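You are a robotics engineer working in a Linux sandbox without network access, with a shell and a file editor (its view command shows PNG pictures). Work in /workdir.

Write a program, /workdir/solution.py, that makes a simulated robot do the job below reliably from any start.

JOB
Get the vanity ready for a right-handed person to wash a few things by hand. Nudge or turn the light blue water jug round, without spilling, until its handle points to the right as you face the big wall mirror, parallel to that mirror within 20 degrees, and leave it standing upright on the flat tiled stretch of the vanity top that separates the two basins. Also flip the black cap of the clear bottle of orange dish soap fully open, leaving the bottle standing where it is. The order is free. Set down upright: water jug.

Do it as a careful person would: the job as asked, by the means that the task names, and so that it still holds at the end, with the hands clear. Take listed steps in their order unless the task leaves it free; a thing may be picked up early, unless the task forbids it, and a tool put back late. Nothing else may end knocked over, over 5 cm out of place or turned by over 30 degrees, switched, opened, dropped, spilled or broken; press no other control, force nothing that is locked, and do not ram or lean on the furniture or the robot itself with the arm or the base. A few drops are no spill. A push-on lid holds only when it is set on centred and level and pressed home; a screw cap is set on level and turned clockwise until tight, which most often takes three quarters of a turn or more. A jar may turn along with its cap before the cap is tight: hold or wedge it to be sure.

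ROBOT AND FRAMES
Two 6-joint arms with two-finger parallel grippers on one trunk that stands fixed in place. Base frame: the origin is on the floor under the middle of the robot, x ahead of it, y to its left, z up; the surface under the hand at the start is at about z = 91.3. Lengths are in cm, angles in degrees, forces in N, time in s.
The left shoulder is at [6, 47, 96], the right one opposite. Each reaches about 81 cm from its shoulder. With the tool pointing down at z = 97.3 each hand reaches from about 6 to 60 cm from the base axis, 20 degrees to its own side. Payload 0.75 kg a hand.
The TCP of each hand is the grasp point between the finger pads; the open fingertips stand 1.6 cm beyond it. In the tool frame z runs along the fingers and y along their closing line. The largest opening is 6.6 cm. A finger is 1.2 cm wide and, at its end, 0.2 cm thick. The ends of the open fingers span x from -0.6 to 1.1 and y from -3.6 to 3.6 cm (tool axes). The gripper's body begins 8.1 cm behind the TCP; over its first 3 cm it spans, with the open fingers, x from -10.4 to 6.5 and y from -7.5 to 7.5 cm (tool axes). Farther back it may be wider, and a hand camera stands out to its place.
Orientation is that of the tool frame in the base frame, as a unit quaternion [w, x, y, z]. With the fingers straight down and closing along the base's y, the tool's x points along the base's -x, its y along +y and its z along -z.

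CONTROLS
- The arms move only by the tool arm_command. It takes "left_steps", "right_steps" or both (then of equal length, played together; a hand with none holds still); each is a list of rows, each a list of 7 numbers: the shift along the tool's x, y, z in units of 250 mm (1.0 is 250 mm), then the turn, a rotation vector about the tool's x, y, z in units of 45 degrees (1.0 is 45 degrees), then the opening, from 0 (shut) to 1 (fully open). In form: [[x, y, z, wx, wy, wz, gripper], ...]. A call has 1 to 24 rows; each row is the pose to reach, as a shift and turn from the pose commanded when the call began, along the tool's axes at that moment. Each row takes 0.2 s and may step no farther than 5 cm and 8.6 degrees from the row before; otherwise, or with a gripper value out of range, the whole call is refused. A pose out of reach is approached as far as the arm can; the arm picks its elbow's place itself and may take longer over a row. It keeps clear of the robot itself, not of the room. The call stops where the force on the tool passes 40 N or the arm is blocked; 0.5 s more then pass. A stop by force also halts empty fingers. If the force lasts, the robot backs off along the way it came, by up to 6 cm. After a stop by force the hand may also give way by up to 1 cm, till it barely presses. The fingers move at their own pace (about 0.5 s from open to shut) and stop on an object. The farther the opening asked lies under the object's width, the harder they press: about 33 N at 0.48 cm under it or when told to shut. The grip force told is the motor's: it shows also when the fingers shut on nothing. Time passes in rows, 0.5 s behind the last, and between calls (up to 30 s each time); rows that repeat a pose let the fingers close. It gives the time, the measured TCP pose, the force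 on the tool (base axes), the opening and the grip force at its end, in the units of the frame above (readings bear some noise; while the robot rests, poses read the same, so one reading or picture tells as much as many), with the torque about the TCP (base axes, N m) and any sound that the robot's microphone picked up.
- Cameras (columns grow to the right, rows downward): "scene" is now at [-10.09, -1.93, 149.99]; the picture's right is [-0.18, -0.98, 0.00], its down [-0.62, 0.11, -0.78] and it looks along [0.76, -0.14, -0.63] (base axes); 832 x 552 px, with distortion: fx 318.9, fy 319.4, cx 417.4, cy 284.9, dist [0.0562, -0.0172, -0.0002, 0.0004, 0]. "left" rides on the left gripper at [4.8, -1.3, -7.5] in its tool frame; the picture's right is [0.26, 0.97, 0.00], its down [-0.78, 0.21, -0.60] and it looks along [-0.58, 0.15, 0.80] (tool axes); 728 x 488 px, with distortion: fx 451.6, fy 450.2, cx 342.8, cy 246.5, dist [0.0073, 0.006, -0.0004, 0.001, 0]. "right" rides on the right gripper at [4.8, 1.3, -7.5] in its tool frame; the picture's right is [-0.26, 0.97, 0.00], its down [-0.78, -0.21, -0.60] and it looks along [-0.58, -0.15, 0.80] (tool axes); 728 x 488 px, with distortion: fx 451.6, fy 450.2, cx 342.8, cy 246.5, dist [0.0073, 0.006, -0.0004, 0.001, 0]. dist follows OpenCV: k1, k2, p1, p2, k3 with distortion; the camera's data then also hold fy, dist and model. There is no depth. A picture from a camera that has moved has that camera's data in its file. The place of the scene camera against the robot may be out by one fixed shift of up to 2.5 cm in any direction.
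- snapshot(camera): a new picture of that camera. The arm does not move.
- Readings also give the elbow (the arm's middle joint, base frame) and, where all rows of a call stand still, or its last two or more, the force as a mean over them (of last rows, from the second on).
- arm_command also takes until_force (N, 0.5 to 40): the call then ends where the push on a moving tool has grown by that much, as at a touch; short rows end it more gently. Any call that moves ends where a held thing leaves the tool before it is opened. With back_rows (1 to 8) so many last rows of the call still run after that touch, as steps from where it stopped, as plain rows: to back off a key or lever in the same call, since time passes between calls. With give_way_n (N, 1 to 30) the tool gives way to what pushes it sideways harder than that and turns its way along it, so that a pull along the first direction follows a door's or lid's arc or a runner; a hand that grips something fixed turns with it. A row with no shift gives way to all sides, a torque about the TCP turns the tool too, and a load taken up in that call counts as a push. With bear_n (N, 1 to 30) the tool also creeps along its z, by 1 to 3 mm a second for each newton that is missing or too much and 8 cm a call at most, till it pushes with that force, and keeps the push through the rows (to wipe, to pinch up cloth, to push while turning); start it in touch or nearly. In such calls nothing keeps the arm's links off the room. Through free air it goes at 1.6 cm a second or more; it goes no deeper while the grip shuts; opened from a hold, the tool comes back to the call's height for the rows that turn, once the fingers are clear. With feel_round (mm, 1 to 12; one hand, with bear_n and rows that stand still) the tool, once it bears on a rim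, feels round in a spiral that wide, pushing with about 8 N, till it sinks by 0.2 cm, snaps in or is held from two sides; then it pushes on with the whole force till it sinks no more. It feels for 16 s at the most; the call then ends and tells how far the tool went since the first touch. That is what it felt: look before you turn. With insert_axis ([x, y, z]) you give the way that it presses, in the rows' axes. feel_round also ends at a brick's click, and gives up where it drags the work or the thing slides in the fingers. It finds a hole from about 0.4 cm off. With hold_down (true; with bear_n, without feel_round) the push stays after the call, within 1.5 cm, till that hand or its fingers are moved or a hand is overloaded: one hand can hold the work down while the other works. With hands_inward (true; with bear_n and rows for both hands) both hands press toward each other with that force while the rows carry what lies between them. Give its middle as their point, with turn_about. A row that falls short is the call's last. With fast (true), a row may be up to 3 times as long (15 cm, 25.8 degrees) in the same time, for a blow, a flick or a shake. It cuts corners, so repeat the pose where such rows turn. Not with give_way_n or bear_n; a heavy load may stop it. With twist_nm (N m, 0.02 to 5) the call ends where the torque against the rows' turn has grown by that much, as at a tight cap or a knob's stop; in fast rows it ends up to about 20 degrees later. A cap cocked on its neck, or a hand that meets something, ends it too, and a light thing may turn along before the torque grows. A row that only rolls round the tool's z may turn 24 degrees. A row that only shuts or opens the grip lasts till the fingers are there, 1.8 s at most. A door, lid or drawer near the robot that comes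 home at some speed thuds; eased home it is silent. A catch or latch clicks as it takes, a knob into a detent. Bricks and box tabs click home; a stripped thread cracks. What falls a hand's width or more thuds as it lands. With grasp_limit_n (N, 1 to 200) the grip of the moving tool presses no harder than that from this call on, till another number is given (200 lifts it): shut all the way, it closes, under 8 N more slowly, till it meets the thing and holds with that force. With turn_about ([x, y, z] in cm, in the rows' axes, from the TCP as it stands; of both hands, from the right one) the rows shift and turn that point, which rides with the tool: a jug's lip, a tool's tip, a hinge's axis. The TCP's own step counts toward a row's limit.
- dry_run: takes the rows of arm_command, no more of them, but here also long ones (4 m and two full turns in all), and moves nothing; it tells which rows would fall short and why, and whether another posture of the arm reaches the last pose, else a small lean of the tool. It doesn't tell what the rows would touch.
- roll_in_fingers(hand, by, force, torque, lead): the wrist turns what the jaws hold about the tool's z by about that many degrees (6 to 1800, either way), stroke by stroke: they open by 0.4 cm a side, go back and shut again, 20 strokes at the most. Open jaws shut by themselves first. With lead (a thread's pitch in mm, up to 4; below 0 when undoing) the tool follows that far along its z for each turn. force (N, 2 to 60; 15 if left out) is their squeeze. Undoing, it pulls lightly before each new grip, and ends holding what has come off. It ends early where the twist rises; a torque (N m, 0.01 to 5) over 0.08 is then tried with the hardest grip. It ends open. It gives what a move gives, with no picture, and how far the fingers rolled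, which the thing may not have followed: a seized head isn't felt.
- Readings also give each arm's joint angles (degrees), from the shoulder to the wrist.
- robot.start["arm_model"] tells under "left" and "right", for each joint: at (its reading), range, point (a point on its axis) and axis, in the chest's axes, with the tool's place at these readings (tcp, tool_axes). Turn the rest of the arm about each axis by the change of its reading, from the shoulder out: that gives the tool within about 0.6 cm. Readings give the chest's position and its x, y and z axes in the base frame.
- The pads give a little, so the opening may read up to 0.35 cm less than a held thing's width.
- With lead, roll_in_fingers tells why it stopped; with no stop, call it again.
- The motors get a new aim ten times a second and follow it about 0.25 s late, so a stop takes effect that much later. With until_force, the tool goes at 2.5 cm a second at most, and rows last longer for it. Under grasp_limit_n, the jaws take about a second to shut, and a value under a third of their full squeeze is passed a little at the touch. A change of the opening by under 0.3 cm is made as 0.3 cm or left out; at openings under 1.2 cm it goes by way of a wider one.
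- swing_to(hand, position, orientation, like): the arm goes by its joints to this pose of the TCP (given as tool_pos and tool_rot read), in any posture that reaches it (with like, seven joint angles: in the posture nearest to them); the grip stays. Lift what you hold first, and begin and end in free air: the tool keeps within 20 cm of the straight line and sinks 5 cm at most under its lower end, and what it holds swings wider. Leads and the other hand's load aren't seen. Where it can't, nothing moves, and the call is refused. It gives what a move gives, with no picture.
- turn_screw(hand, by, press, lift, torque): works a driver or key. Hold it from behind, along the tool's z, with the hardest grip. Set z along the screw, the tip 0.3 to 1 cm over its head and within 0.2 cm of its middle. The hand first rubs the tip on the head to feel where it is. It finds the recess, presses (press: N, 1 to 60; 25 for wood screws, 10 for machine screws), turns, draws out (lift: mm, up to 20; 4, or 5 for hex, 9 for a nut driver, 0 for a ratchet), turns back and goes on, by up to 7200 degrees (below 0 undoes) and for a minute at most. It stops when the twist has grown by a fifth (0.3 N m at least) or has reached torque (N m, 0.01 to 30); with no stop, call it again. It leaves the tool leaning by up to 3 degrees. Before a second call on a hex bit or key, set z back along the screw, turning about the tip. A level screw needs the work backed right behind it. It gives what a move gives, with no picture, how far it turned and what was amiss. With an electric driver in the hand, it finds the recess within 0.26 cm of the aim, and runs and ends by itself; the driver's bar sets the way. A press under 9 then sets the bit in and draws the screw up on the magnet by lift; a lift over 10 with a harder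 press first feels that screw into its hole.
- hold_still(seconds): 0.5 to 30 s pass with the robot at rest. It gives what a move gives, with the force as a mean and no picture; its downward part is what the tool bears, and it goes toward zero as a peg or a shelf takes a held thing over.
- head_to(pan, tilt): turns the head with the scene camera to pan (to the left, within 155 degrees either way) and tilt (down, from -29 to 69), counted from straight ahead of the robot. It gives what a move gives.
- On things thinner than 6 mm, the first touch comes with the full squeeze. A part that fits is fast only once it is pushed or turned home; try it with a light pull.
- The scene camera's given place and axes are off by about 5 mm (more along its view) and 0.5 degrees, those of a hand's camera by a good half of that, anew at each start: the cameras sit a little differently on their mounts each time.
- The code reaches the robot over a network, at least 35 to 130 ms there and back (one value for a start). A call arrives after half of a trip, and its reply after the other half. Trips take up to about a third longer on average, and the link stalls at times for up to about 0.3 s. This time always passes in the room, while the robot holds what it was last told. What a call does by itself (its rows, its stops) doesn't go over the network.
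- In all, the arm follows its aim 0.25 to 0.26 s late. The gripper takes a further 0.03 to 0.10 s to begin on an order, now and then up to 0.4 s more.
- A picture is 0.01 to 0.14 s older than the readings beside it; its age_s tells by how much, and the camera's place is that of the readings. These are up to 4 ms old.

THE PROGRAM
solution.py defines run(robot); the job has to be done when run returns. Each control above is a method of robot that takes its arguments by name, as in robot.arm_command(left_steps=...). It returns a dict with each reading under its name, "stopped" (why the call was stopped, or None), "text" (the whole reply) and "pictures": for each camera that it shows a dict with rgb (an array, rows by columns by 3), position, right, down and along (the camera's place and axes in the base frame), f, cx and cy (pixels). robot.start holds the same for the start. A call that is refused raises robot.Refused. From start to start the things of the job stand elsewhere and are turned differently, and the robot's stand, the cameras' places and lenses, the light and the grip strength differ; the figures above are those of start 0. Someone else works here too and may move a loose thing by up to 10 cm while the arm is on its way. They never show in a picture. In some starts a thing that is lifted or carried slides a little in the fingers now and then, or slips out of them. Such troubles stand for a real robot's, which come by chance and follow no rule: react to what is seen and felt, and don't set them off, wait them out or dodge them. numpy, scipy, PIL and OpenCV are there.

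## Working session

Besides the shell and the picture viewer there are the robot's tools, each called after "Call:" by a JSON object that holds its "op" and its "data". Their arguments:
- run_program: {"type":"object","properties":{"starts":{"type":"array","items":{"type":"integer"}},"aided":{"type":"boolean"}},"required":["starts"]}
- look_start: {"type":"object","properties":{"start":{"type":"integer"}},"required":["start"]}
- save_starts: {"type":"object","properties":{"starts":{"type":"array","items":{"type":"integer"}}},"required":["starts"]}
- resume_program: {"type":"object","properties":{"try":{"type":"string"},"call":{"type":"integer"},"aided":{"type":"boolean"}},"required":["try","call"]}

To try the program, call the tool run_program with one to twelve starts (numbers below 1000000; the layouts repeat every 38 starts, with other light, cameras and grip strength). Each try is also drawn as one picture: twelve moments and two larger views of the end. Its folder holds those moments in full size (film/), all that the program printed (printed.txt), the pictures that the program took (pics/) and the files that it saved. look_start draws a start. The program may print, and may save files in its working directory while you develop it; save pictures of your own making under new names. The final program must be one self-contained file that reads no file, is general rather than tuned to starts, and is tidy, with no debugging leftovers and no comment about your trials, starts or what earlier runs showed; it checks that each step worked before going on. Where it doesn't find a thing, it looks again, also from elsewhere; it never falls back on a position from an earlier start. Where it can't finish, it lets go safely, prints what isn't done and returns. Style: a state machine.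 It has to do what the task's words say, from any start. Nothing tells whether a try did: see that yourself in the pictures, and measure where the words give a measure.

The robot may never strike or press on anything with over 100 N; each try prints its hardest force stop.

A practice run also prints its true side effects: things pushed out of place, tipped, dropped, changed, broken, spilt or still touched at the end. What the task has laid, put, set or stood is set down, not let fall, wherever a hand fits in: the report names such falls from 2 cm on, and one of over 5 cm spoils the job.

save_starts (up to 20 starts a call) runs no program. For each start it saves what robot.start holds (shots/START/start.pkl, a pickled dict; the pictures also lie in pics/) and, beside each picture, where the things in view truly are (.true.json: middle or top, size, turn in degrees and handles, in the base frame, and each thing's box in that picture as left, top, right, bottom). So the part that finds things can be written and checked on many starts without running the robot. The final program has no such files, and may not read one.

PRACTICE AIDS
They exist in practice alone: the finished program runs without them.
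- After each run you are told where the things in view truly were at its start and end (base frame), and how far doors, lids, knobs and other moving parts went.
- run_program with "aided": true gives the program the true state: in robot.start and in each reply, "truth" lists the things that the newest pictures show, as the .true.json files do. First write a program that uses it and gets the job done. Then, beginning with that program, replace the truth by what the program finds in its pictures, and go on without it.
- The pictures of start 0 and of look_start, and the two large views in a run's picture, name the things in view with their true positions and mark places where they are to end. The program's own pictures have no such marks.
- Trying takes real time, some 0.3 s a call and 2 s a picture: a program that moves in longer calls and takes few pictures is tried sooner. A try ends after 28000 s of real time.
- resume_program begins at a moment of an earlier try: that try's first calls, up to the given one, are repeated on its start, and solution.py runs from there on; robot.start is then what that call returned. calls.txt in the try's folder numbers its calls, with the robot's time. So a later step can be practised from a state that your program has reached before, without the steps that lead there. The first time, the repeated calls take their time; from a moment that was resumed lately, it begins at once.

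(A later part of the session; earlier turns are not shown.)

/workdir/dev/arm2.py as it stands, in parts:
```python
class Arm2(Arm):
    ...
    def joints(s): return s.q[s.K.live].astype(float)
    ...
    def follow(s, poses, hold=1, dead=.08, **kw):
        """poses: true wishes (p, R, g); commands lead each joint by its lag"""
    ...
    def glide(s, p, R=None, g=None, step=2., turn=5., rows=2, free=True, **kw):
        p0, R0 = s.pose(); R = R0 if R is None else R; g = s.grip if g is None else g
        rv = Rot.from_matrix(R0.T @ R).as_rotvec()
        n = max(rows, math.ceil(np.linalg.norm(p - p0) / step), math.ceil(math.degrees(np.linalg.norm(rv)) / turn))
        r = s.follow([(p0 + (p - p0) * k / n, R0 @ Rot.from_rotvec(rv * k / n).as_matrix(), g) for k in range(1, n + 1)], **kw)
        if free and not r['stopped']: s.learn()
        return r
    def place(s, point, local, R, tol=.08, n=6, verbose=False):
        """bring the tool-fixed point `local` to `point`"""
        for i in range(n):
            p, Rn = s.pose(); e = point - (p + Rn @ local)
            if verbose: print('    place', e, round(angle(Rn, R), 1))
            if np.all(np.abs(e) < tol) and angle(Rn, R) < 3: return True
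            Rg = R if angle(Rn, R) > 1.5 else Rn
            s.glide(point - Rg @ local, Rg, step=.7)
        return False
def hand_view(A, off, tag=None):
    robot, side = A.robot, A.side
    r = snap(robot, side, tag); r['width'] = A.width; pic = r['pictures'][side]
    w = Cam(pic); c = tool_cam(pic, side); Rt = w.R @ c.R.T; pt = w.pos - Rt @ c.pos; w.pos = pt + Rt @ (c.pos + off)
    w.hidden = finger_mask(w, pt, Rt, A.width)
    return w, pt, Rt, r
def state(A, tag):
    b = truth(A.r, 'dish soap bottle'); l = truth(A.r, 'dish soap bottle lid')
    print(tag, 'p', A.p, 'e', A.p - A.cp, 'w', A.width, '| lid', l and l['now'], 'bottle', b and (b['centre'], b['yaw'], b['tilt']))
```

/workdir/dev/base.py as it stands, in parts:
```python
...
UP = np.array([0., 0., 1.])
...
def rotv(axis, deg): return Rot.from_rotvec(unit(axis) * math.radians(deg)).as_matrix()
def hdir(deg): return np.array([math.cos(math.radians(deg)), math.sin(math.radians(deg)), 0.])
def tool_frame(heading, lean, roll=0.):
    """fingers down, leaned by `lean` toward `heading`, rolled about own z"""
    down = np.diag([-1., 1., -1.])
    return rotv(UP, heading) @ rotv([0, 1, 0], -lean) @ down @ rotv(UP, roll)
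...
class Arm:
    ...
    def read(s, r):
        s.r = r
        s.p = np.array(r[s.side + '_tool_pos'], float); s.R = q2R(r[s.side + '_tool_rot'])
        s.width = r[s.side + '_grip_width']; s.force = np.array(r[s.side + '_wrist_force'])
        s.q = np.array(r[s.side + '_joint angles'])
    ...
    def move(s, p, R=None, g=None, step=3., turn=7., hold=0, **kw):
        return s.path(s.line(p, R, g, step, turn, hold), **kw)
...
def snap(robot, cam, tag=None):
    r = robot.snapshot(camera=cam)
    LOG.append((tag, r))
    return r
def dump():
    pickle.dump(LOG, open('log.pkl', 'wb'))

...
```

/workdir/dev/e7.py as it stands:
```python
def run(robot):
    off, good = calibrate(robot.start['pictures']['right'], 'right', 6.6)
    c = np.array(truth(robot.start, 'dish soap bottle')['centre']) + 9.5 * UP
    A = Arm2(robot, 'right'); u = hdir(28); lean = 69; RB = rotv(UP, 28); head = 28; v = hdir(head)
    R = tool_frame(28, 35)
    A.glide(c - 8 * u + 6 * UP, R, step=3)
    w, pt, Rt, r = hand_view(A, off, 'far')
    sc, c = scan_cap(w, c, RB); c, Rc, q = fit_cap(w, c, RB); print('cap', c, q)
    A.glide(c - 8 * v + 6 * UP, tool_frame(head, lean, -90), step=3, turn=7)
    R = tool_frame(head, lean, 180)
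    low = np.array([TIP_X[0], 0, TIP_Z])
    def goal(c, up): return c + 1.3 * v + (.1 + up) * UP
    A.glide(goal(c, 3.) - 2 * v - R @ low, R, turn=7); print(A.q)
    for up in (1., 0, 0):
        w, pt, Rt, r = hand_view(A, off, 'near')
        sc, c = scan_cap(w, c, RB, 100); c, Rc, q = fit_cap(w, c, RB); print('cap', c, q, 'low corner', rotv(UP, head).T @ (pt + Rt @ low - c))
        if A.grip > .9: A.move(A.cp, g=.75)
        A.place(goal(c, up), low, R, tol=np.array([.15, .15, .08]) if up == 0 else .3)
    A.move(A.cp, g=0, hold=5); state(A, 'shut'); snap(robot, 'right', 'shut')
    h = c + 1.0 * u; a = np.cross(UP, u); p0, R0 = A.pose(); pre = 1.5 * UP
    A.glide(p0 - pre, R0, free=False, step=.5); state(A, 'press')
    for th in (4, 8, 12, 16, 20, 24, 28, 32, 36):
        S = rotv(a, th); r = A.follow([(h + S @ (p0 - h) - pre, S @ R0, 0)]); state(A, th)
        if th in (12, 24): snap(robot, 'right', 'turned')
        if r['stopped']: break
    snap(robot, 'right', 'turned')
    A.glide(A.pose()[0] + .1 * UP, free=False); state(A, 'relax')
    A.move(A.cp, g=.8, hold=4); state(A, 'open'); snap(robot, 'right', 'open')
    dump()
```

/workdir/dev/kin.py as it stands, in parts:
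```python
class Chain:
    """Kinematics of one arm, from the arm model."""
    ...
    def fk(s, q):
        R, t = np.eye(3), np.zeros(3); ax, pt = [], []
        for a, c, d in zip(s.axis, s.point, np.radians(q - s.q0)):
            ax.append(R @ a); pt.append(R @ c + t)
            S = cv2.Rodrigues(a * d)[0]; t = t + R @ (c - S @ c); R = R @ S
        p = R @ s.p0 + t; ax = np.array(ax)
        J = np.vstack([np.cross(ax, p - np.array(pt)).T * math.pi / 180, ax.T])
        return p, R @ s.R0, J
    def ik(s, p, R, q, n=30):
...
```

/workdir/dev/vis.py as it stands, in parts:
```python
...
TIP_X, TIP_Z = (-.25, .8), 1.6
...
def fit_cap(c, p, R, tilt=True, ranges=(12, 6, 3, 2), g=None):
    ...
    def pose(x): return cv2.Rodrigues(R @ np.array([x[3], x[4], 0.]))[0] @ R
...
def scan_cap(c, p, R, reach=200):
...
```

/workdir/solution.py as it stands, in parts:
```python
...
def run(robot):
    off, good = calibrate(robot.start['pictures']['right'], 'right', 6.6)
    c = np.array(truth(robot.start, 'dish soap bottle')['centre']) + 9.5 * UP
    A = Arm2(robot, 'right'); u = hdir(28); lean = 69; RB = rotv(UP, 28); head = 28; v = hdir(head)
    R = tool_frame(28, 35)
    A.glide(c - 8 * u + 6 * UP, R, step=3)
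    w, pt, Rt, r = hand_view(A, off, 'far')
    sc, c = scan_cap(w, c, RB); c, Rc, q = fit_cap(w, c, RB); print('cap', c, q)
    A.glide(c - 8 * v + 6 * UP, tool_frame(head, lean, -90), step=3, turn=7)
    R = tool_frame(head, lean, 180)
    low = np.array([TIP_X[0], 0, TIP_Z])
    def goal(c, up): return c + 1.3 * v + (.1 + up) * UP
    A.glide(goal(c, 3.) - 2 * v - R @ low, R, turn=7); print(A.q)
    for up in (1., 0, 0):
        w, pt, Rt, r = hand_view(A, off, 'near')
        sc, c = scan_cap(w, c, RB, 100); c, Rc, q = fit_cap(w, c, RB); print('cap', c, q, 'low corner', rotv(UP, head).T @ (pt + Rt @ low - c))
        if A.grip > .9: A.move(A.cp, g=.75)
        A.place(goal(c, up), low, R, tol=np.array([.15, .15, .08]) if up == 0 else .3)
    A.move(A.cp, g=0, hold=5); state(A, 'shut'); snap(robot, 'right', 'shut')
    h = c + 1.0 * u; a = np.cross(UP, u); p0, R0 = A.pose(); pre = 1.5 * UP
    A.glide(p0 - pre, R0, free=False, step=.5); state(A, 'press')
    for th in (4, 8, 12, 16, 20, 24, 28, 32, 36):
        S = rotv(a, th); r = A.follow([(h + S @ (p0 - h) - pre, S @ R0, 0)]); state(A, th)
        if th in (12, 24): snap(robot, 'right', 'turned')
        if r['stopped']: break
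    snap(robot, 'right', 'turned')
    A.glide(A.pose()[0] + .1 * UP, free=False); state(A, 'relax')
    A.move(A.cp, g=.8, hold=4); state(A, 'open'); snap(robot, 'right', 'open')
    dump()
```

```bash
cd /workdir/dev; cat > t9.py <<'EOF'
exec(open('base.py').read()); exec(open('kin.py').read())
import json
seen=set()
for s in range(38):
    st=pickle.load(open(f'../shots/{s}/start.pkl','rb'))
    T=json.load(open(f'../shots/{s}/pics/000_scene.true.json'))['things']
    b=[t for t in T if t['name']=='dish soap bottle']
    if not b: print(s,'no bottle'); continue
    c=np.array(b[0]['centre'])+9.5*UP
    if tuple(c.round()) in seen: continue
    seen.add(tuple(c.round()))
    K=Chain(st,'right'); low=np.array([-.25,0,1.6])
    print(s,c)
    for sk in (-16,-8,0,8,16):
        for j6 in (-150,150):
            q=np.array([20,0,95,-np.sign(j6)*-20,30,j6]); out=[]
            for lean in (66,50,40,35,30,25):
                R=tool_frame(28+sk,lean,180); q,e=K.ik(c+1.3*hdir(28+sk)-R@low,R,q,60)
                out.append(q.round().astype(int)[2:] if e<.05 else None)
            if out[0] is not None and out[1] is not None: print('   ',sk,j6,*out)
EOF
python3 t9.py
```

```text
0 [ 57.8 -26.2 110.3]
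    -16 -150 [  97  -46   19 -129] [  80  -16   42 -159] [  67  -10   58 -165] [  59   -8   67 -167] [  49   -6   77 -168] [  37   -5   88 -169]
    0 150 [ 97  34  15 143] [ 81  10  40 167] [ 67   6  57 171] [ 59   5  66 172] [ 50   4  76 173] [ 37   3  87 173]
    8 150 [ 96  55  23 119] [ 79  21  44 151] [ 66  13  60 159] [ 58  11  68 161] [ 49   9  78 163] [ 36   7  88 165]
    16 150 [ 93  62  33 108] [ 77  30  49 139] [ 64  20  63 148] [ 56  16  71 152] [ 46  13  80 154] [ 33  10  91 157]
1 [ 62.8 -31.2 110.3]
    -16 -150 [  90  -19   15 -160] [  72   -5   42 -173] [  56   -3   61 -175] None None None
    -8 150 [ 90  23  15 155] [ 72   7  42 171] [ 56   4  61 174] [ 46   3  71 174] [ 31   3  84 175] None
    0 150 [ 88  48  22 127] [ 71  18  45 156] [ 55  11  63 163] [ 44   9  73 165] [ 28   7  86 167] None
    8 150 [ 86  58  32 114] [ 68  27  50 143] [ 52  18  66 152] [ 41  14  76 156] [ 23  12  90 159] None
    16 150 [ 82  62  42 107] [ 64  34  56 133] [ 48  23  71 143] [ 36  19  81 147] None None
2 [ 57.8 -31.2 110.3]
    -16 -150 [ 101  -31   13 -147] [  85   -8   39 -169] [  73   -5   56 -172] [  65   -4   64 -173] [  57   -3   73 -174] [  47   -2   83 -175]
    -8 150 [101  20  12 158] [ 85   5  39 173] None None None None
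    0 150 [100  51  19 123] [ 85  18  41 156] [ 72  11  57 163] [ 65   9  65 165] [ 56   7  74 167] [ 46   5  84 168]
    8 150 [ 98  62  29 109] [ 83  28  46 142] [ 70  18  60 152] [ 63  14  68 155] [ 55  12  76 157] [ 45   9  86 159]
    16 150 [ 95  66  40 102] [ 80  35  52 131] [ 68  24  64 141] [ 60  19  71 145] [ 52  16  79 148] [ 42  13  88 151]
12 [ 62.8 -26.2 110.3]
    -16 -150 [  85  -34   19 -142] [  66  -12   45 -165] [  49   -7   64 -169] [  36   -6   76 -171] None None
    0 150 [ 85  34  19 143] [ 66  11  45 165] [ 49   7  64 169] [ 36   6  76 171] None None
    8 150 [ 83  51  27 123] [ 64  21  49 152] [ 47  14  67 159] [ 33  11  79 162] None None
    16 150 [ 80  58  36 112] [ 61  29  54 140] [ 43  20  71 150] [ 26  16  83 154] None None
14 [ 62.8 -36.2 110.3]
    -8 150 [ 92  42  19 134] [ 75  14  43 161] [ 60   9  60 167] [ 51   7  70 168] [ 39   6  81 170] None
    0 150 [ 90  56  28 116] [ 73  24  47 147] [ 58  16  63 156] [ 49  13  72 159] [ 36  10  83 161] None
    8 150 [ 86  62  37 107] [ 70  32  53 136] [ 55  22  67 146] [ 45  18  76 150] [ 32  14  87 153] None
    16 150 [ 82  64  47 102] [ 65  38  60 127] [ 50  26  73 138] [ 40  22  81 142] [ 24  18  93 146] None
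23 [ 57.8 -21.2 110.3]
    -16 -150 [  91  -53   24 -121] [  73  -21   45 -152] [  59  -13   62 -160] [  49  -11   71 -162] [  37   -9   82 -164] None
    -8 -150 [  92  -33   16 -144] [  75  -10   42 -167] [  60   -6   60 -171] [  51   -5   69 -172] [  39   -4   81 -173] None
    8 150 [ 92  43  19 133] [ 75  15  43 161] [ 60   9  60 166] [ 51   7  70 168] [ 38   6  81 169] None
    16 150 [ 90  57  28 116] [ 73  25  47 147] [ 58  16  63 155] [ 48  13  72 158] [ 36  10  83 161] None
24 [ 57.8 -36.2 110.3]
    -8 150 [104  46  16 130] [ 88  14  39 162] [ 76   8  55 167] [ 69   7  64 169] [ 61   5  72 170] [ 53   4  81 171]
    0 150 [102  61  26 111] [ 87  25  43 146] [ 75  16  58 155] [ 68  13  66 158] [ 60  10  74 160] [ 51   8  83 162]
    8 150 [ 99  66  36 103] [ 84  34  49 133] [ 73  22  62 144] [ 66  18  69 148] [ 58  15  76 151] [ 49  12  85 153]
    16 150 [95 68 46 97] [ 81  40  56 124] [ 69  27  67 135] [ 63  23  73 139] [ 55  18  80 142] [ 47  15  88 145]
```

```bash
cd /workdir/dev; python3 - <<'EOF'
s=open('arm2.py').read()
s=s.replace("    def place(","""    def travel(s, q1, g=None, **kw):
        q0 = s.joints(); g = s.grip if g is None else g
        pa, Ra, _ = s.K.fk(q0); pb, Rb, _ = s.K.fk(q1)
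        n = max(2, math.ceil(np.abs(q1 - q0).max() / 6.5), math.ceil(np.linalg.norm(pb - pa) / 3))
        r = s.follow([s.K.fk(q0 + (q1 - q0) * k / n)[:2] + (g,) for k in range(1, n + 1)], **kw)
        return r
    def place(""")
open('arm2.py','w').write(s)
s=open('e7.py').read()
s=s.replace("lean = 69","lean = 64").replace("head = 28;","head = 34;")
s=s.replace("    A.glide(c - 8 * v + 6 * UP, tool_frame(head, lean, -90), step=3, turn=7)\n","")
s=s.replace("A.glide(goal(c, 3.) - 2 * v - R @ low, R, turn=7); print(A.q)","q1, e = A.K.ik(goal(c, 4.) - 4 * v - R @ low, R, [20, 0, 95, 30, 30, 140]); A.travel(q1); print(A.q, e)")
s=s.replace("(.1 + up)","(.03 + up)").replace("(4, 8, 12, 16, 20, 24, 28, 32, 36)","(4, 8, 12, 16, 20, 24, 28, 32)")
open('e7.py','w').write(s)
EOF
cat base.py kin.py vis.py arm2.py e7.py > ../solution.py
```

```text
(no output)
```

Call:
{"op": "run_program", "data": {"starts": [0], "aided": true}}

```text
start 0: the program ran to its end; ended at 36 s after 30 calls; force stops 0; side effects: none; picture: runs/012_start0/film.png
truly, at the start (base frame, cm): water jug middle [43.4, 22.8, 98.3], turned 104.0 degrees; dish soap bottle lid middle [57.7, -26.2, 110.7], turned to -0.0 degrees (shut 0.0, open 150.0); grey cleaning cloth middle [32.9, 38.7, 92.6], its own corners [[22.5, 30.3, 86.7], [47.0, 33.9, 93.3], [46.7, 41.8, 89.5], [21.3, 46.4, 87.4]], 36% lying open; dish soap bottle middle [57.8, -26.2, 100.8], turned -62.0 degrees; window side drain stopper middle [48.5, 56.5, 80.1], slid to 0.0 (shut 0.0, open 0.8); doorway side drain stopper middle [48.5, -58.0, 80.1], slid to 0.0 (shut 0.0, open 0.8); measuring tub lid middle [32.4, -88.8, 111.8], turned -60.0 degrees; doorway side hot tap middle [68.8, -47.1, 95.9],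 turned to 0.0 degrees (shut 0.0, open 80.0); window side cold tap middle [68.8, 47.4, 95.9], turned to 0.0 degrees (shut 0.0, open 80.0); measuring tub middle [32.4, -88.8, 101.3], turned -60.0 degrees
truly, at the end (base frame, cm): water jug middle [43.4, 22.8, 98.3], turned 104.0 degrees; vanity top top [52.0, -1.0, 91.3], turned 0.0 degrees; dish soap bottle lid middle [58.1, -26.2, 111.3], turned to 28.0 degrees (shut 0.0, open 150.0); dish soap bottle middle [57.9, -26.3, 100.8], turned -65.0 degrees; grey cleaning cloth middle [32.9, 38.7, 92.6], its own corners [[22.5, 30.3, 86.7], [47.0, 33.9, 93.3], [46.7, 41.8, 89.5], [21.3, 46.4, 87.4]], 36% lying open; doorway side hot tap middle [68.8, -47.1, 95.9], turned to 0.0 degrees (shut 0.0, open 80.0); orange cleaning cloth middle [42.7, -5.1, 94.5], its own corners [[39.4, -18.4, 91.6], [54.2, -6.1, 91.6], [48.4, 3.9, 91.6], [29.4, 0.0, 91.6]], 57% lying open; window side drain stopper middle [48.5, 56.5, 80.1], slid to 0.0 (shut 0.0, open 0.8); window side cold tap middle [68.8, 47.4, 95.9], turned to 0.0 degrees (shut 0.0, open 80.0)
truly, parts that move: dish soap bottle lid turns from 0 (shut) to 150 (open) degrees: -0 at the start, -0 to 29.2 on the way, 28 at the end; window side drain stopper slides from 0 (shut) to 8 (open) mm: 0 at the start, 0 to 0 on the way, 0 at the end; doorway side drain stopper slides from 0 (shut) to 8 (open) mm: 0 at the start, 0 to 0 on the way, 0 at the end; doorway side hot tap turns from 0 (shut) to 80 (open) degrees: 0 at the start, 0 to 0 on the way, 0 at the end; window side cold tap turns from 0 (shut) to 80 (open) degrees: 0 at the start, 0 to 0 on the way, 0 at the end
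cap [ 57.7  -25.88 111.34] 1.0
[ 14.9  -2.4   0.   94.6  35.7  30.  139. ] 0.0017851099651685573
cap [ 57.86 -26.68 111.24] 0.6376811594202898 low corner [-2.27  0.71  4.18]
cap [ 57.69 -26.86 111.08] 0.7094017094017094 low corner [1.64 0.01 1.11]
cap [ 57.67 -26.9  111.06] 0.5725190839694656 low corner [ 1.4   0.05 -0.01]
shut p [ 57.61 -26.81 111.91] e [-0.04 -0.16  0.33] w 1.88 | lid 0.0 bottle ([57.8, -26.2, 100.8], -63.0, 0)
press p [ 57.81 -26.83 111.84] e [ 0.14 -0.11  1.95] w 1.88 | lid -0.0 bottle ([57.8, -26.2, 100.8], -63.0, 1)
4 p [ 57.72 -26.7  111.92] e [-0.09 -0.18  1.41] w 1.88 | lid 0.5 bottle ([57.8, -26.2, 100.8], -63.0, 0)
8 p [ 57.74 -26.56 112.01] e [-0.12 -0.07  1.44] w 1.88 | lid 4.1 bottle ([57.8, -26.2, 100.8], -63.0, 0)
12 p [ 57.74 -26.42 112.08] e [-0.17  0.04  1.46] w 1.88 | lid 8.8 bottle ([57.8, -26.2, 100.8], -63.0, 0)
16 p [ 57.77 -26.39 112.15] e [-0.3   0.28  1.48] w 1.88 | lid 13.1 bottle ([57.7, -26.2, 100.8], -64.0, 0)
20 p [ 57.88 -26.46 112.2 ] e [-0.34  0.43  1.49] w 1.88 | lid 17.2 bottle ([57.8, -26.3, 100.8], -64.0, 1)
24 p [ 57.86 -26.21 112.21] e [-0.23  0.16  1.47] w 1.88 | lid 21.3 bottle ([57.8, -26.3, 100.8], -64.0, 0)
28 p [ 57.96 -26.15 112.22] e [-0.29  0.44  1.45] w 1.88 | lid 25.2 bottle ([57.8, -26.3, 100.8], -64.0, 0)
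32 p [ 58.06 -26.23 112.25] e [-0.35  0.58  1.46] w 1.88 | lid 29.2 bottle ([57.8, -26.4, 100.8], -65.0, 1)
relax p [ 58.34 -26.24 112.24] e [-0.37  0.48  0.79] w 1.88 | lid 28.5 bottle ([58.0, -26.4, 100.8], -65.0, 1)
open p [ 58.43 -26.19 112.25] e [-0.28  0.53  0.8 ] w 5.26 | lid 28.0 bottle ([57.9, -26.3, 100.8], -65.0, 0)
```

```bash
cd /workdir/dev; python3 - <<'EOF'
s=open('e7.py').read()
s=s.replace("    dump()","""    Rp = tool_frame(head, 48, 180); top = np.array([TIP_X[1], 0, TIP_Z]); mid = (top + low) / 2
    A.glide(c - 3.5 * u + 1.6 * UP - Rp @ mid, Rp); state(A, 'back')
    w, pt, Rt, r = hand_view(A, off, 'ajar')
    A.move(A.cp, g=0, hold=3)
    A.place(c - 2.2 * u + 1.15 * UP, top, Rp, tol=.12); snap(robot, 'right', 'before push')
    h = c + 1.25 * u + .1 * UP
    def arc(th, rad=2.): return h + rad * (-math.cos(math.radians(th)) * u + math.sin(math.radians(th)) * UP)
    A.glide(arc(32) - Rp @ top, Rp, step=.5, free=False); state(A, 'in')
    for th in (50, 70, 90, 110, 130, 145, 155):
        k = np.clip((th - 90) / 60, 0, 1); loc = top * (1 - k) + low * k
        A.glide(arc(th) - Rp @ loc, Rp, step=.35, free=False); state(A, th)
        if th in (70, 110, 155): snap(robot, 'right', 'pushed')
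    A.glide(A.pose()[0] + 2 * UP - 2 * u, Rp); A.move(A.cp, g=1, hold=2); state(A, 'clear')
    A.glide(c - 4 * u + 4 * UP, Rp); snap(robot, 'right', 'open')
    R = tool_frame(80, 60, 180); q1, e = A.K.ik(c - 5 * hdir(80) + 4 * UP, R, A.joints()); A.travel(q1); print(e); snap(robot, 'right', 'side')
    R = tool_frame(95, 80, 180); q1, e = A.K.ik(c - 5 * hdir(95) + 3 * UP, R, A.joints()); A.travel(q1); print(e); snap(robot, 'right', 'side')
    dump()""")
s=s.replace("(4, 8, 12, 16, 20, 24, 28, 32)","(8, 16, 24, 32)").replace("        if th in (12, 24): snap(robot, 'right', 'turned')\n","")
open('e8.py','w').write(s)
EOF
cat base.py kin.py vis.py arm2.py e8.py > ../solution.py
```

```text
(no output)
```

Call:
{"op": "run_program", "data": {"starts": [0], "aided": true}}

```text
start 0: the program ran to its end; ended at 60 s after 50 calls; force stops 0; side effects: none; picture: runs/013_start0/film.png
truly, at the start (base frame, cm): water jug middle [43.4, 22.8, 98.3], turned 104.0 degrees; dish soap bottle lid middle [57.7, -26.2, 110.7], turned to -0.0 degrees (shut 0.0, open 150.0); grey cleaning cloth middle [32.9, 38.7, 92.6], its own corners [[22.5, 30.3, 86.7], [47.0, 33.9, 93.3], [46.7, 41.8, 89.5], [21.3, 46.4, 87.4]], 36% lying open; dish soap bottle middle [57.8, -26.2, 100.8], turned -62.0 degrees; window side drain stopper middle [48.5, 56.5, 80.1], slid to 0.0 (shut 0.0, open 0.8); doorway side drain stopper middle [48.5, -58.0, 80.1], slid to 0.0 (shut 0.0, open 0.8); measuring tub lid middle [32.4, -88.8, 111.8], turned -60.0 degrees; doorway side hot tap middle [68.8, -47.1, 95.9], turned to 0.0 degrees (shut 0.0, open 80.0); window side cold tap middle [68.8, 47.4, 95.9], turned to 0.0 degrees (shut 0.0, open 80.0); measuring tub middle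 [32.4, -88.8, 101.3], turned -60.0 degrees
truly, at the end (base frame, cm): water jug middle [43.4, 22.8, 98.3], turned 104.0 degrees; dish soap bottle lid middle [57.6, -26.3, 110.7], turned to -0.0 degrees (shut 0.0, open 150.0); dish soap bottle middle [57.7, -26.3, 100.8], turned -60.0 degrees; grey cleaning cloth middle [32.9, 38.7, 92.6], its own corners [[22.5, 30.3, 86.7], [47.0, 33.9, 93.3], [46.7, 41.8, 89.5], [21.3, 46.4, 87.4]], 36% lying open; doorway side hot tap middle [68.8, -47.1, 95.9], turned to 0.0 degrees (shut 0.0, open 80.0); orange cleaning cloth middle [42.7, -5.1, 94.5], its own corners [[39.4, -18.4, 91.6], [54.2, -6.1, 91.6], [48.4, 3.9, 91.6], [29.4, 0.0, 91.6]], 57% lying open; window side drain stopper middle [48.5, 56.5, 80.1], slid to 0.0 (shut 0.0, open 0.8); doorway side cold tap middle [68.8, -68.9, 95.9], turned to 0.0 degrees (shut 0.0, open 80.0); window side cold tap middle [68.8, 47.4, 95.9], turned to 0.0 degrees (shut 0.0, open 80.0); doorway side drain stopper middle [48.5, -58.0, 80.1], slid to 0.0 (shut 0.0, open 0.8)
truly, parts that move: dish soap bottle lid turns from 0 (shut) to 150 (open) degrees: -0 at the start, -0 to 0.3 on the way, -0 at the end; window side drain stopper slides from 0 (shut) to 8 (open) mm: 0 at the start, 0 to 0 on the way, 0 at the end; doorway side drain stopper slides from 0 (shut) to 8 (open) mm: 0 at the start, 0 to 0 on the way, 0 at the end; doorway side hot tap turns from 0 (shut) to 80 (open) degrees: 0 at the start, 0 to 0 on the way, 0 at the end; window side cold tap turns from 0 (shut) to 80 (open) degrees: 0 at the start, 0 to 0 on the way, 0 at the end; doorway side cold tap turns from 0 (shut) to 80 (open) degrees: 0 at the start, 0 to 0 on the way, 0 at the end
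cap [ 57.66 -25.88 111.34] 1.0
[ 14.9  -2.6   0.   95.   36.3  29.5 138.5] 0.001783043441867677
cap [ 57.85 -26.7  111.26] 0.6470588235294118 low corner [-2.27  0.69  4.16]
cap [ 57.69 -26.83 111.07] 0.6869565217391305 low corner [ 1.61 -0.07  1.24]
cap [ 57.65 -26.88 111.09] 0.5873015873015873 low corner [ 1.43 -0.04 -0.02]
shut p [ 57.57 -26.89 112.03] e [ 0.53  0.09 -1.69] w 1.88 | lid 0.1 bottle ([57.8, -26.2, 100.8], -62.0, 0)
press p [ 57.76 -26.85 111.93] e [ 0.18 -0.1   1.85] w 1.88 | lid -0.0 bottle ([57.9, -26.2, 100.8], -62.0, 0)
8 p [ 57.69 -26.6  112.04] e [-0.13 -0.02  1.34] w 1.88 | lid 0.3 bottle ([57.8, -26.2, 100.8], -62.0, 0)
16 p [ 57.82 -26.35 112.14] e [-0.13  0.14  1.34] w 1.79 | lid 0.3 bottle ([57.8, -26.3, 100.8], -60.0, 0)
24 p [ 57.96 -26.17 112.17] e [-0.13  0.23  1.3 ] w 1.71 | lid 0.3 bottle ([57.7, -26.3, 100.8], -60.0, 0)
32 p [ 58.06 -26.12 112.17] e [-0.17  0.19  1.25] w 1.51 | lid 0.2 bottle ([57.7, -26.4, 100.8], -61.0, 1)
relax p [ 58.2  -26.   112.15] e [-0.34  0.23  0.85] w 1.48 | lid -0.0 bottle ([57.7, -26.4, 100.8], -60.0, 1)
open p [ 58.28 -25.93 112.16] e [-0.26  0.3   0.86] w 5.26 | lid -0.0 bottle ([57.7, -26.3, 100.8], -60.0, 0)
back p [ 53.37 -29.15 113.71] e [ 0.58  0.23 -1.4 ] w 5.26 | lid -0.0 bottle ([57.7, -26.3, 100.8], -60.0, 0)
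in p [ 55.86 -28.07 112.79] e [-0.07 -0.14 -0.03] w 0.0 | lid -0.0 bottle ([58.0, -26.1, 100.9], -60.0, 2)
50 p [ 56.17 -27.9  113.18] e [-0.16 -0.05 -0.11] w 0.0 | lid -0.0 bottle ([57.8, -26.3, 100.8], -60.0, 0)
70 p [ 56.73 -27.67 113.5 ] e [-0.19  0.06 -0.14] w 0.0 | lid -0.0 bottle ([57.7, -26.3, 100.8], -60.0, 0)
90 p [ 57.35 -27.35 113.59] e [-0.07 -0.22 -0.17] w 0.0 | lid -0.0 bottle ([57.7, -26.3, 100.8], -60.0, 0)
110 p [ 58.2  -26.85 113.71] e [-0.02 -0.17 -0.18] w 0.0 | lid -0.0 bottle ([57.7, -26.3, 100.8], -60.0, 0)
130 p [ 58.92 -26.36 113.69] e [ 0.01 -0.18 -0.14] w 0.0 | lid -0.0 bottle ([57.7, -26.3, 100.8], -60.0, 0)
145 p [ 59.34 -26.2  113.51] e [-0.09 -0.17 -0.15] w 0.0 | lid -0.0 bottle ([57.7, -26.3, 100.8], -60.0, 0)
155 p [ 59.58 -26.07 113.42] e [-0.16 -0.09 -0.08] w 0.0 | lid -0.0 bottle ([57.7, -26.3, 100.8], -60.0, 0)
clear p [ 57.76 -26.97 115.15] e [ 0.65  0.3  -1.96] w 6.55 | lid -0.0 bottle ([57.7, -26.3, 100.8], -60.0, 0)
0.0027957433571272694
5.268582339669177e-05
```

```bash
cd /workdir; ls runs/012_start0/pics/*.png runs/013_start0/pics/*.png; cat > dev/zoom.py <<'EOF'
import sys, numpy as np
from PIL import Image, ImageDraw
import argparse
p=argparse.ArgumentParser();p.add_argument('f',nargs='+');p.add_argument('-c',type=int,default=3);p.add_argument('-w',type=int,default=500);p.add_argument('-g',type=float,default=.45);p.add_argument('--crop',type=int,nargs=4);p.add_argument('-o',default='/workdir/view/a.png')
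a=p.parse_args(); ims=[]
for f in a.f:
    im=Image.open(f).convert('RGB')
    if a.crop: im=im.crop(a.crop)
    x=np.asarray(im).astype(float)/255; im=Image.fromarray((np.clip(x*1.5,0,1)**a.g*255).astype('uint8'))
    im=im.resize((a.w,int(a.w*im.height/im.width)),Image.BICUBIC)
    ImageDraw.Draw(im).text((4,4),'/'.join(f.split('/')[-3::2]),fill='red'); ims.append(im)
h=max(i.height for i in ims); W=Image.new('RGB',(a.c*a.w,h*((len(ims)+a.c-1)//a.c)))
for k,im in enumerate(ims): W.paste(im,((k%a.c)*a.w,(k//a.c)*h))
W.save(a.o)
EOF
```

```text
runs/012_start0/pics/000_left.png
runs/012_start0/pics/000_right.png
runs/012_start0/pics/000_scene.png
runs/012_start0/pics/002_right.png
runs/012_start0/pics/005_right.png
runs/012_start0/pics/008_right.png
runs/012_start0/pics/015_right.png
runs/012_start0/pics/018_right.png
runs/012_start0/pics/023_right.png
runs/012_start0/pics/028_right.png
runs/012_start0/pics/031_right.png
runs/012_start0/pics/035_right.png
runs/013_start0/pics/000_left.png
runs/013_start0/pics/000_right.png
runs/013_start0/pics/000_scene.png
runs/013_start0/pics/002_right.png
runs/013_start0/pics/005_right.png
runs/013_start0/pics/008_right.png
runs/013_start0/pics/014_right.png
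runs/013_start0/pics/018_right.png
runs/013_start0/pics/025_right.png
runs/013_start0/pics/029_right.png
runs/013_start0/pics/031_right.png
runs/013_start0/pics/037_right.png
runs/013_start0/pics/042_right.png
runs/013_start0/pics/045_right.png
runs/013_start0/pics/050_right.png
runs/013_start0/pics/055_right.png
runs/013_start0/pics/057_right.png
runs/013_start0/pics/059_right.png
```

```bash
cd /workdir; python3 dev/zoom.py --crop 230 80 530 340 -w 480 runs/012_start0/pics/0{15,18,31}_right.png runs/013_start0/pics/0{14,18,25}_right.png;  python3 dev/zoom.py -o view/b.png -w 500 runs/012_start0/pics/035_right.png runs/013_start0/pics/0{05,31,55,57,59}_right.png
```

```text
(no output)
```

View /workdir/view/a.png

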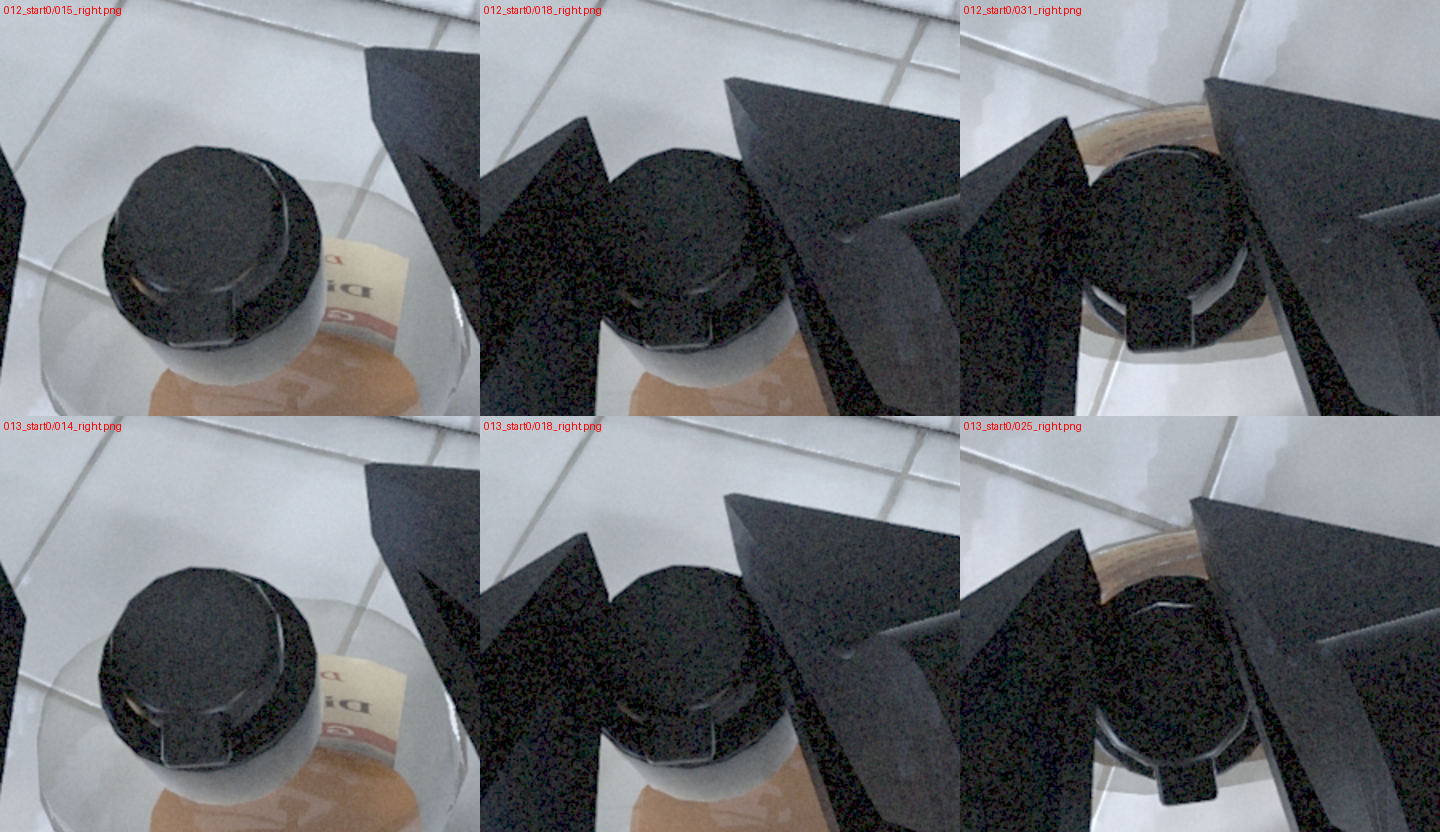

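View /workdir/view/b.png

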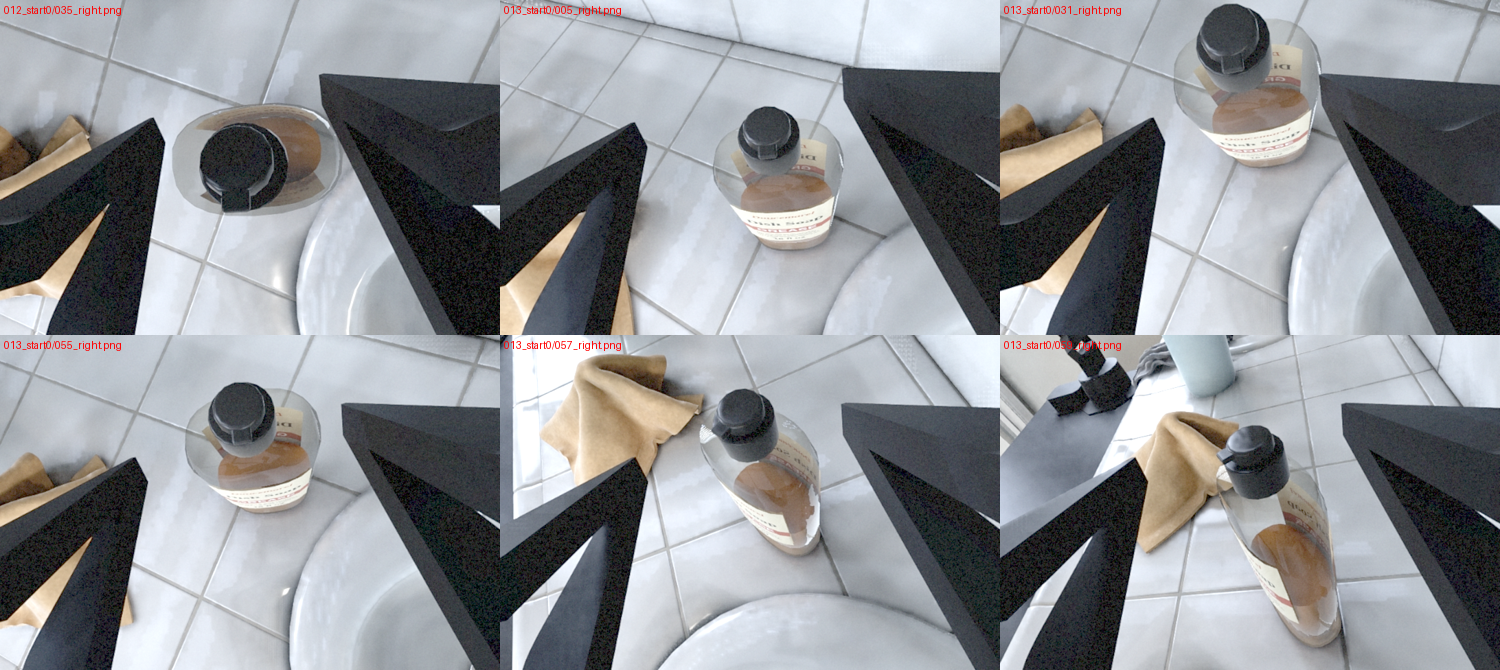

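```bash
cd /workdir/dev; python3 - <<'EOF'
s=open('e8.py').read()
a=s.index("    for up in (1., 0, 0):"); b=s.index("    for th in (8, 16")
s=s[:a]+"""    for up in (1., .3):
        w, pt, Rt, r = hand_view(A, off, 'near')
        sc, c = scan_cap(w, c, RB, 100); c, Rc, q = fit_cap(w, c, RB); print('cap', c, q, 'low corner', rotv(UP, head).T @ (pt + Rt @ low - c))
        if A.grip > .9: A.move(A.cp, g=.75)
        A.place(goal(c, up), low, R, tol=np.array([.15, .12, .15]) if up < .5 else .3)
    def rel(tag): p, Rn = A.pose(); print(tag, 'rel', rotv(UP, head).T @ (p + Rn @ low - c))
    rel('placed'); A.move(A.cp, g=2.35 / 6.6, hold=3); state(A, 'narrow'); rel('narrow')
    p0, R0 = A.pose(); pre = 1.5 * UP
    A.glide(p0 - pre - .3 * UP, R0, free=False, step=.3); state(A, 'press'); rel('press')
    A.move(A.cp, g=0, hold=4); state(A, 'shut'); rel('shut'); snap(robot, 'right', 'shut')
    p1 = A.pose()[0]; dz = p1[2] - p0[2]; c = c.copy(); p0 = p0 + dz * UP
    h = c + 1.0 * u; a = np.cross(UP, u)
"""+s[b:]
s=s.replace("(8, 16, 24, 32)","(4, 8, 12, 16, 24, 32)")
open('e8.py','w').write(s)
EOF
cat base.py kin.py vis.py arm2.py e8.py > ../solution.py
```

```text
(no output)
```

Call:
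{"op": "run_program", "data": {"starts": [0], "aided": true}}

```text
start 0: the program ran to its end; ended at 60 s after 50 calls; force stops 0; side effects: none; picture: runs/014_start0/film.png
truly, at the start (base frame, cm): water jug middle [43.4, 22.8, 98.3], turned 104.0 degrees; dish soap bottle lid middle [57.7, -26.2, 110.7], turned to -0.0 degrees (shut 0.0, open 150.0); grey cleaning cloth middle [32.9, 38.7, 92.6], its own corners [[22.5, 30.3, 86.7], [47.0, 33.9, 93.3], [46.7, 41.8, 89.5], [21.3, 46.4, 87.4]], 36% lying open; dish soap bottle middle [57.8, -26.2, 100.8], turned -62.0 degrees; window side drain stopper middle [48.5, 56.5, 80.1], slid to 0.0 (shut 0.0, open 0.8); doorway side drain stopper middle [48.5, -58.0, 80.1], slid to 0.0 (shut 0.0, open 0.8); measuring tub lid middle [32.4, -88.8, 111.8], turned -60.0 degrees; doorway side hot tap middle [68.8, -47.1, 95.9], turned to 0.0 degrees (shut 0.0, open 80.0); window side cold tap middle [68.8, 47.4, 95.9], turned to 0.0 degrees (shut 0.0, open 80.0); measuring tub middle [32.4, -88.8, 101.3], turned -60.0 degrees
truly, at the end (base frame, cm): water jug middle [43.4, 22.8, 98.3], turned 104.0 degrees; dish soap bottle lid middle [60.1, -25.2, 110.8], turned to 150.0 degrees (shut 0.0, open 150.0); dish soap bottle middle [57.8, -26.3, 100.8], turned -64.0 degrees; grey cleaning cloth middle [32.9, 38.7, 92.6], its own corners [[22.5, 30.3, 86.7], [47.0, 33.9, 93.3], [46.7, 41.8, 89.5], [21.3, 46.4, 87.4]], 36% lying open; doorway side hot tap middle [68.8, -47.1, 95.9], turned to 0.0 degrees (shut 0.0, open 80.0); orange cleaning cloth middle [42.7, -5.1, 94.5], its own corners [[39.4, -18.4, 91.6], [54.2, -6.1, 91.6], [48.4, 3.9, 91.6], [29.4, 0.0, 91.6]], 57% lying open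; window side drain stopper middle [48.5, 56.5, 80.1], slid to 0.0 (shut 0.0, open 0.8); doorway side cold tap middle [68.8, -68.9, 95.9], turned to 0.0 degrees (shut 0.0, open 80.0); window side cold tap middle [68.8, 47.4, 95.9], turned to 0.0 degrees (shut 0.0, open 80.0); doorway side drain stopper middle [48.5, -58.0, 80.1], slid to 0.0 (shut 0.0, open 0.8)
truly, parts that move: dish soap bottle lid turns from 0 (shut) to 150 (open) degrees: -0 at the start, -0 to 150 on the way, 150 at the end; window side drain stopper slides from 0 (shut) to 8 (open) mm: 0 at the start, 0 to 0 on the way, 0 at the end; doorway side drain stopper slides from 0 (shut) to 8 (open) mm: 0 at the start, 0 to 0 on the way, 0 at the end; doorway side hot tap turns from 0 (shut) to 80 (open) degrees: 0 at the start, 0 to 0 on the way, 0 at the end; window side cold tap turns from 0 (shut) to 80 (open) degrees: 0 at the start, 0 to 0 on the way, 0 at the end; doorway side cold tap turns from 0 (shut) to 80 (open) degrees: 0 at the start, 0 to 0 on the way, 0 at the end
57.69 -26.84 111.06] 0.6929824561403509 low corner [ 1.63 -0.06  1.17]
placed rel [1.3  0.09 0.18]
narrow p [ 57.59 -26.9  112.29] e [ 0.38  0.16 -2.2 ] w 2.3 | lid -0.0 bottle ([57.8, -26.2, 100.8], -62.0, 0)
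narrow rel [1.23 0.04 0.34]
press p [ 57.73 -26.9  111.82] e [0.09 0.06 1.75] w 2.32 | lid -0.0 bottle ([57.9, -26.2, 100.8], -62.0, 1)
press rel [ 1.37 -0.06 -0.23]
shut p [ 57.71 -26.91 111.87] e [0.07 0.05 1.8 ] w 1.9 | lid -0.0 bottle ([57.9, -26.2, 100.8], -62.0, 0)
shut rel [ 1.36 -0.08 -0.11]
4 p [ 57.65 -26.77 111.96] e [-0.06 -0.2   1.36] w 1.9 | lid 3.2 bottle ([57.8, -26.2, 100.8], -62.0, 0)
8 p [ 57.65 -26.66 112.08] e [-0.11 -0.11  1.42] w 1.9 | lid 7.8 bottle ([57.8, -26.2, 100.8], -63.0, 0)
12 p [ 57.68 -26.56 112.14] e [-0.23  0.2   1.42] w 1.9 | lid 11.6 bottle ([57.8, -26.2, 100.8], -63.0, 0)
16 p [ 57.72 -26.44 112.19] e [-0.15  0.06  1.42] w 1.9 | lid 15.4 bottle ([57.8, -26.3, 100.8], -63.0, 0)
24 p [ 57.83 -26.24 112.28] e [-0.16  0.19  1.42] w 1.9 | lid 23.5 bottle ([57.8, -26.3, 100.8], -63.0, 0)
32 p [ 57.9  -26.15 112.34] e [-0.22  0.21  1.41] w 1.9 | lid 32.3 bottle ([57.7, -26.4, 100.8], -64.0, 1)
relax p [ 58.07 -26.09 112.33] e [-0.2   0.22  0.54] w 1.9 | lid 31.8 bottle ([57.8, -26.3, 100.8], -64.0, 0)
open p [ 58.13 -26.06 112.33] e [-0.14  0.25  0.54] w 5.29 | lid 31.3 bottle ([57.8, -26.3, 100.8], -64.0, 0)
back p [ 53.4  -29.23 113.57] e [ 0.49  0.22 -1.41] w 5.29 | lid 31.3 bottle ([57.8, -26.3, 100.8], -64.0, 0)
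in p [ 55.87 -28.05 112.53] e [-0.08 -0.19 -0.16] w 0.0 | lid 31.7 bottle ([57.8, -26.3, 100.8], -64.0, 0)
50 p [ 56.2  -27.81 113.05] e [-0.12 -0.14 -0.14] w 0.0 | lid 50.2 bottle ([57.8, -26.3, 100.8], -64.0, 0)
70 p [ 56.71 -27.7  113.28] e [-0.23 -0.05 -0.22] w 0.0 | lid 67.8 bottle ([57.8, -26.3, 100.8], -64.0, 0)
90 p [ 57.43 -27.26 113.51] e [-0.01 -0.2  -0.11] w 0.0 | lid 93.5 bottle ([57.8, -26.3, 100.8], -64.0, 0)
110 p [ 58.2  -26.83 113.58] e [-0.03 -0.22 -0.17] w 0.0 | lid 115.8 bottle ([57.8, -26.3, 100.8], -64.0, 0)
130 p [ 58.85 -26.4  113.44] e [-0.1  -0.21 -0.22] w 0.0 | lid 133.5 bottle ([57.8, -26.3, 100.8], -64.0, 0)
145 p [ 59.38 -26.21 113.36] e [-0.03 -0.28 -0.11] w 0.0 | lid 146.4 bottle ([57.9, -26.3, 100.8], -64.0, 0)
155 p [ 59.55 -26.08 113.31] e [-0.16 -0.27 -0.02] w 0.0 | lid 150.0 bottle ([57.9, -26.3, 100.8], -64.0, 0)
clear p [ 57.73 -27.04 115.01] e [ 0.62  0.32 -1.91] w 6.55 | lid 150.0 bottle ([57.8, -26.3, 100.8], -64.0, 0)
0.0027751847040431597
5.4781161134669846e-05
```

```bash
cd /workdir; ls runs/014_start0/pics/*.png | tr '\n' ' '; python3 dev/zoom.py -g .6 -w 500 $(ls runs/014_start0/pics/*right.png | tail -9)
```

```text
runs/014_start0/pics/000_left.png runs/014_start0/pics/000_right.png runs/014_start0/pics/000_scene.png runs/014_start0/pics/002_right.png runs/014_start0/pics/005_right.png runs/014_start0/pics/008_right.png runs/014_start0/pics/016_right.png runs/014_start0/pics/024_right.png runs/014_start0/pics/027_right.png runs/014_start0/pics/030_right.png runs/014_start0/pics/037_right.png runs/014_start0/pics/042_right.png runs/014_start0/pics/045_right.png runs/014_start0/pics/050_right.png runs/014_start0/pics/055_right.png runs/014_start0/pics/057_right.png runs/014_start0/pics/059_right.png 
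```

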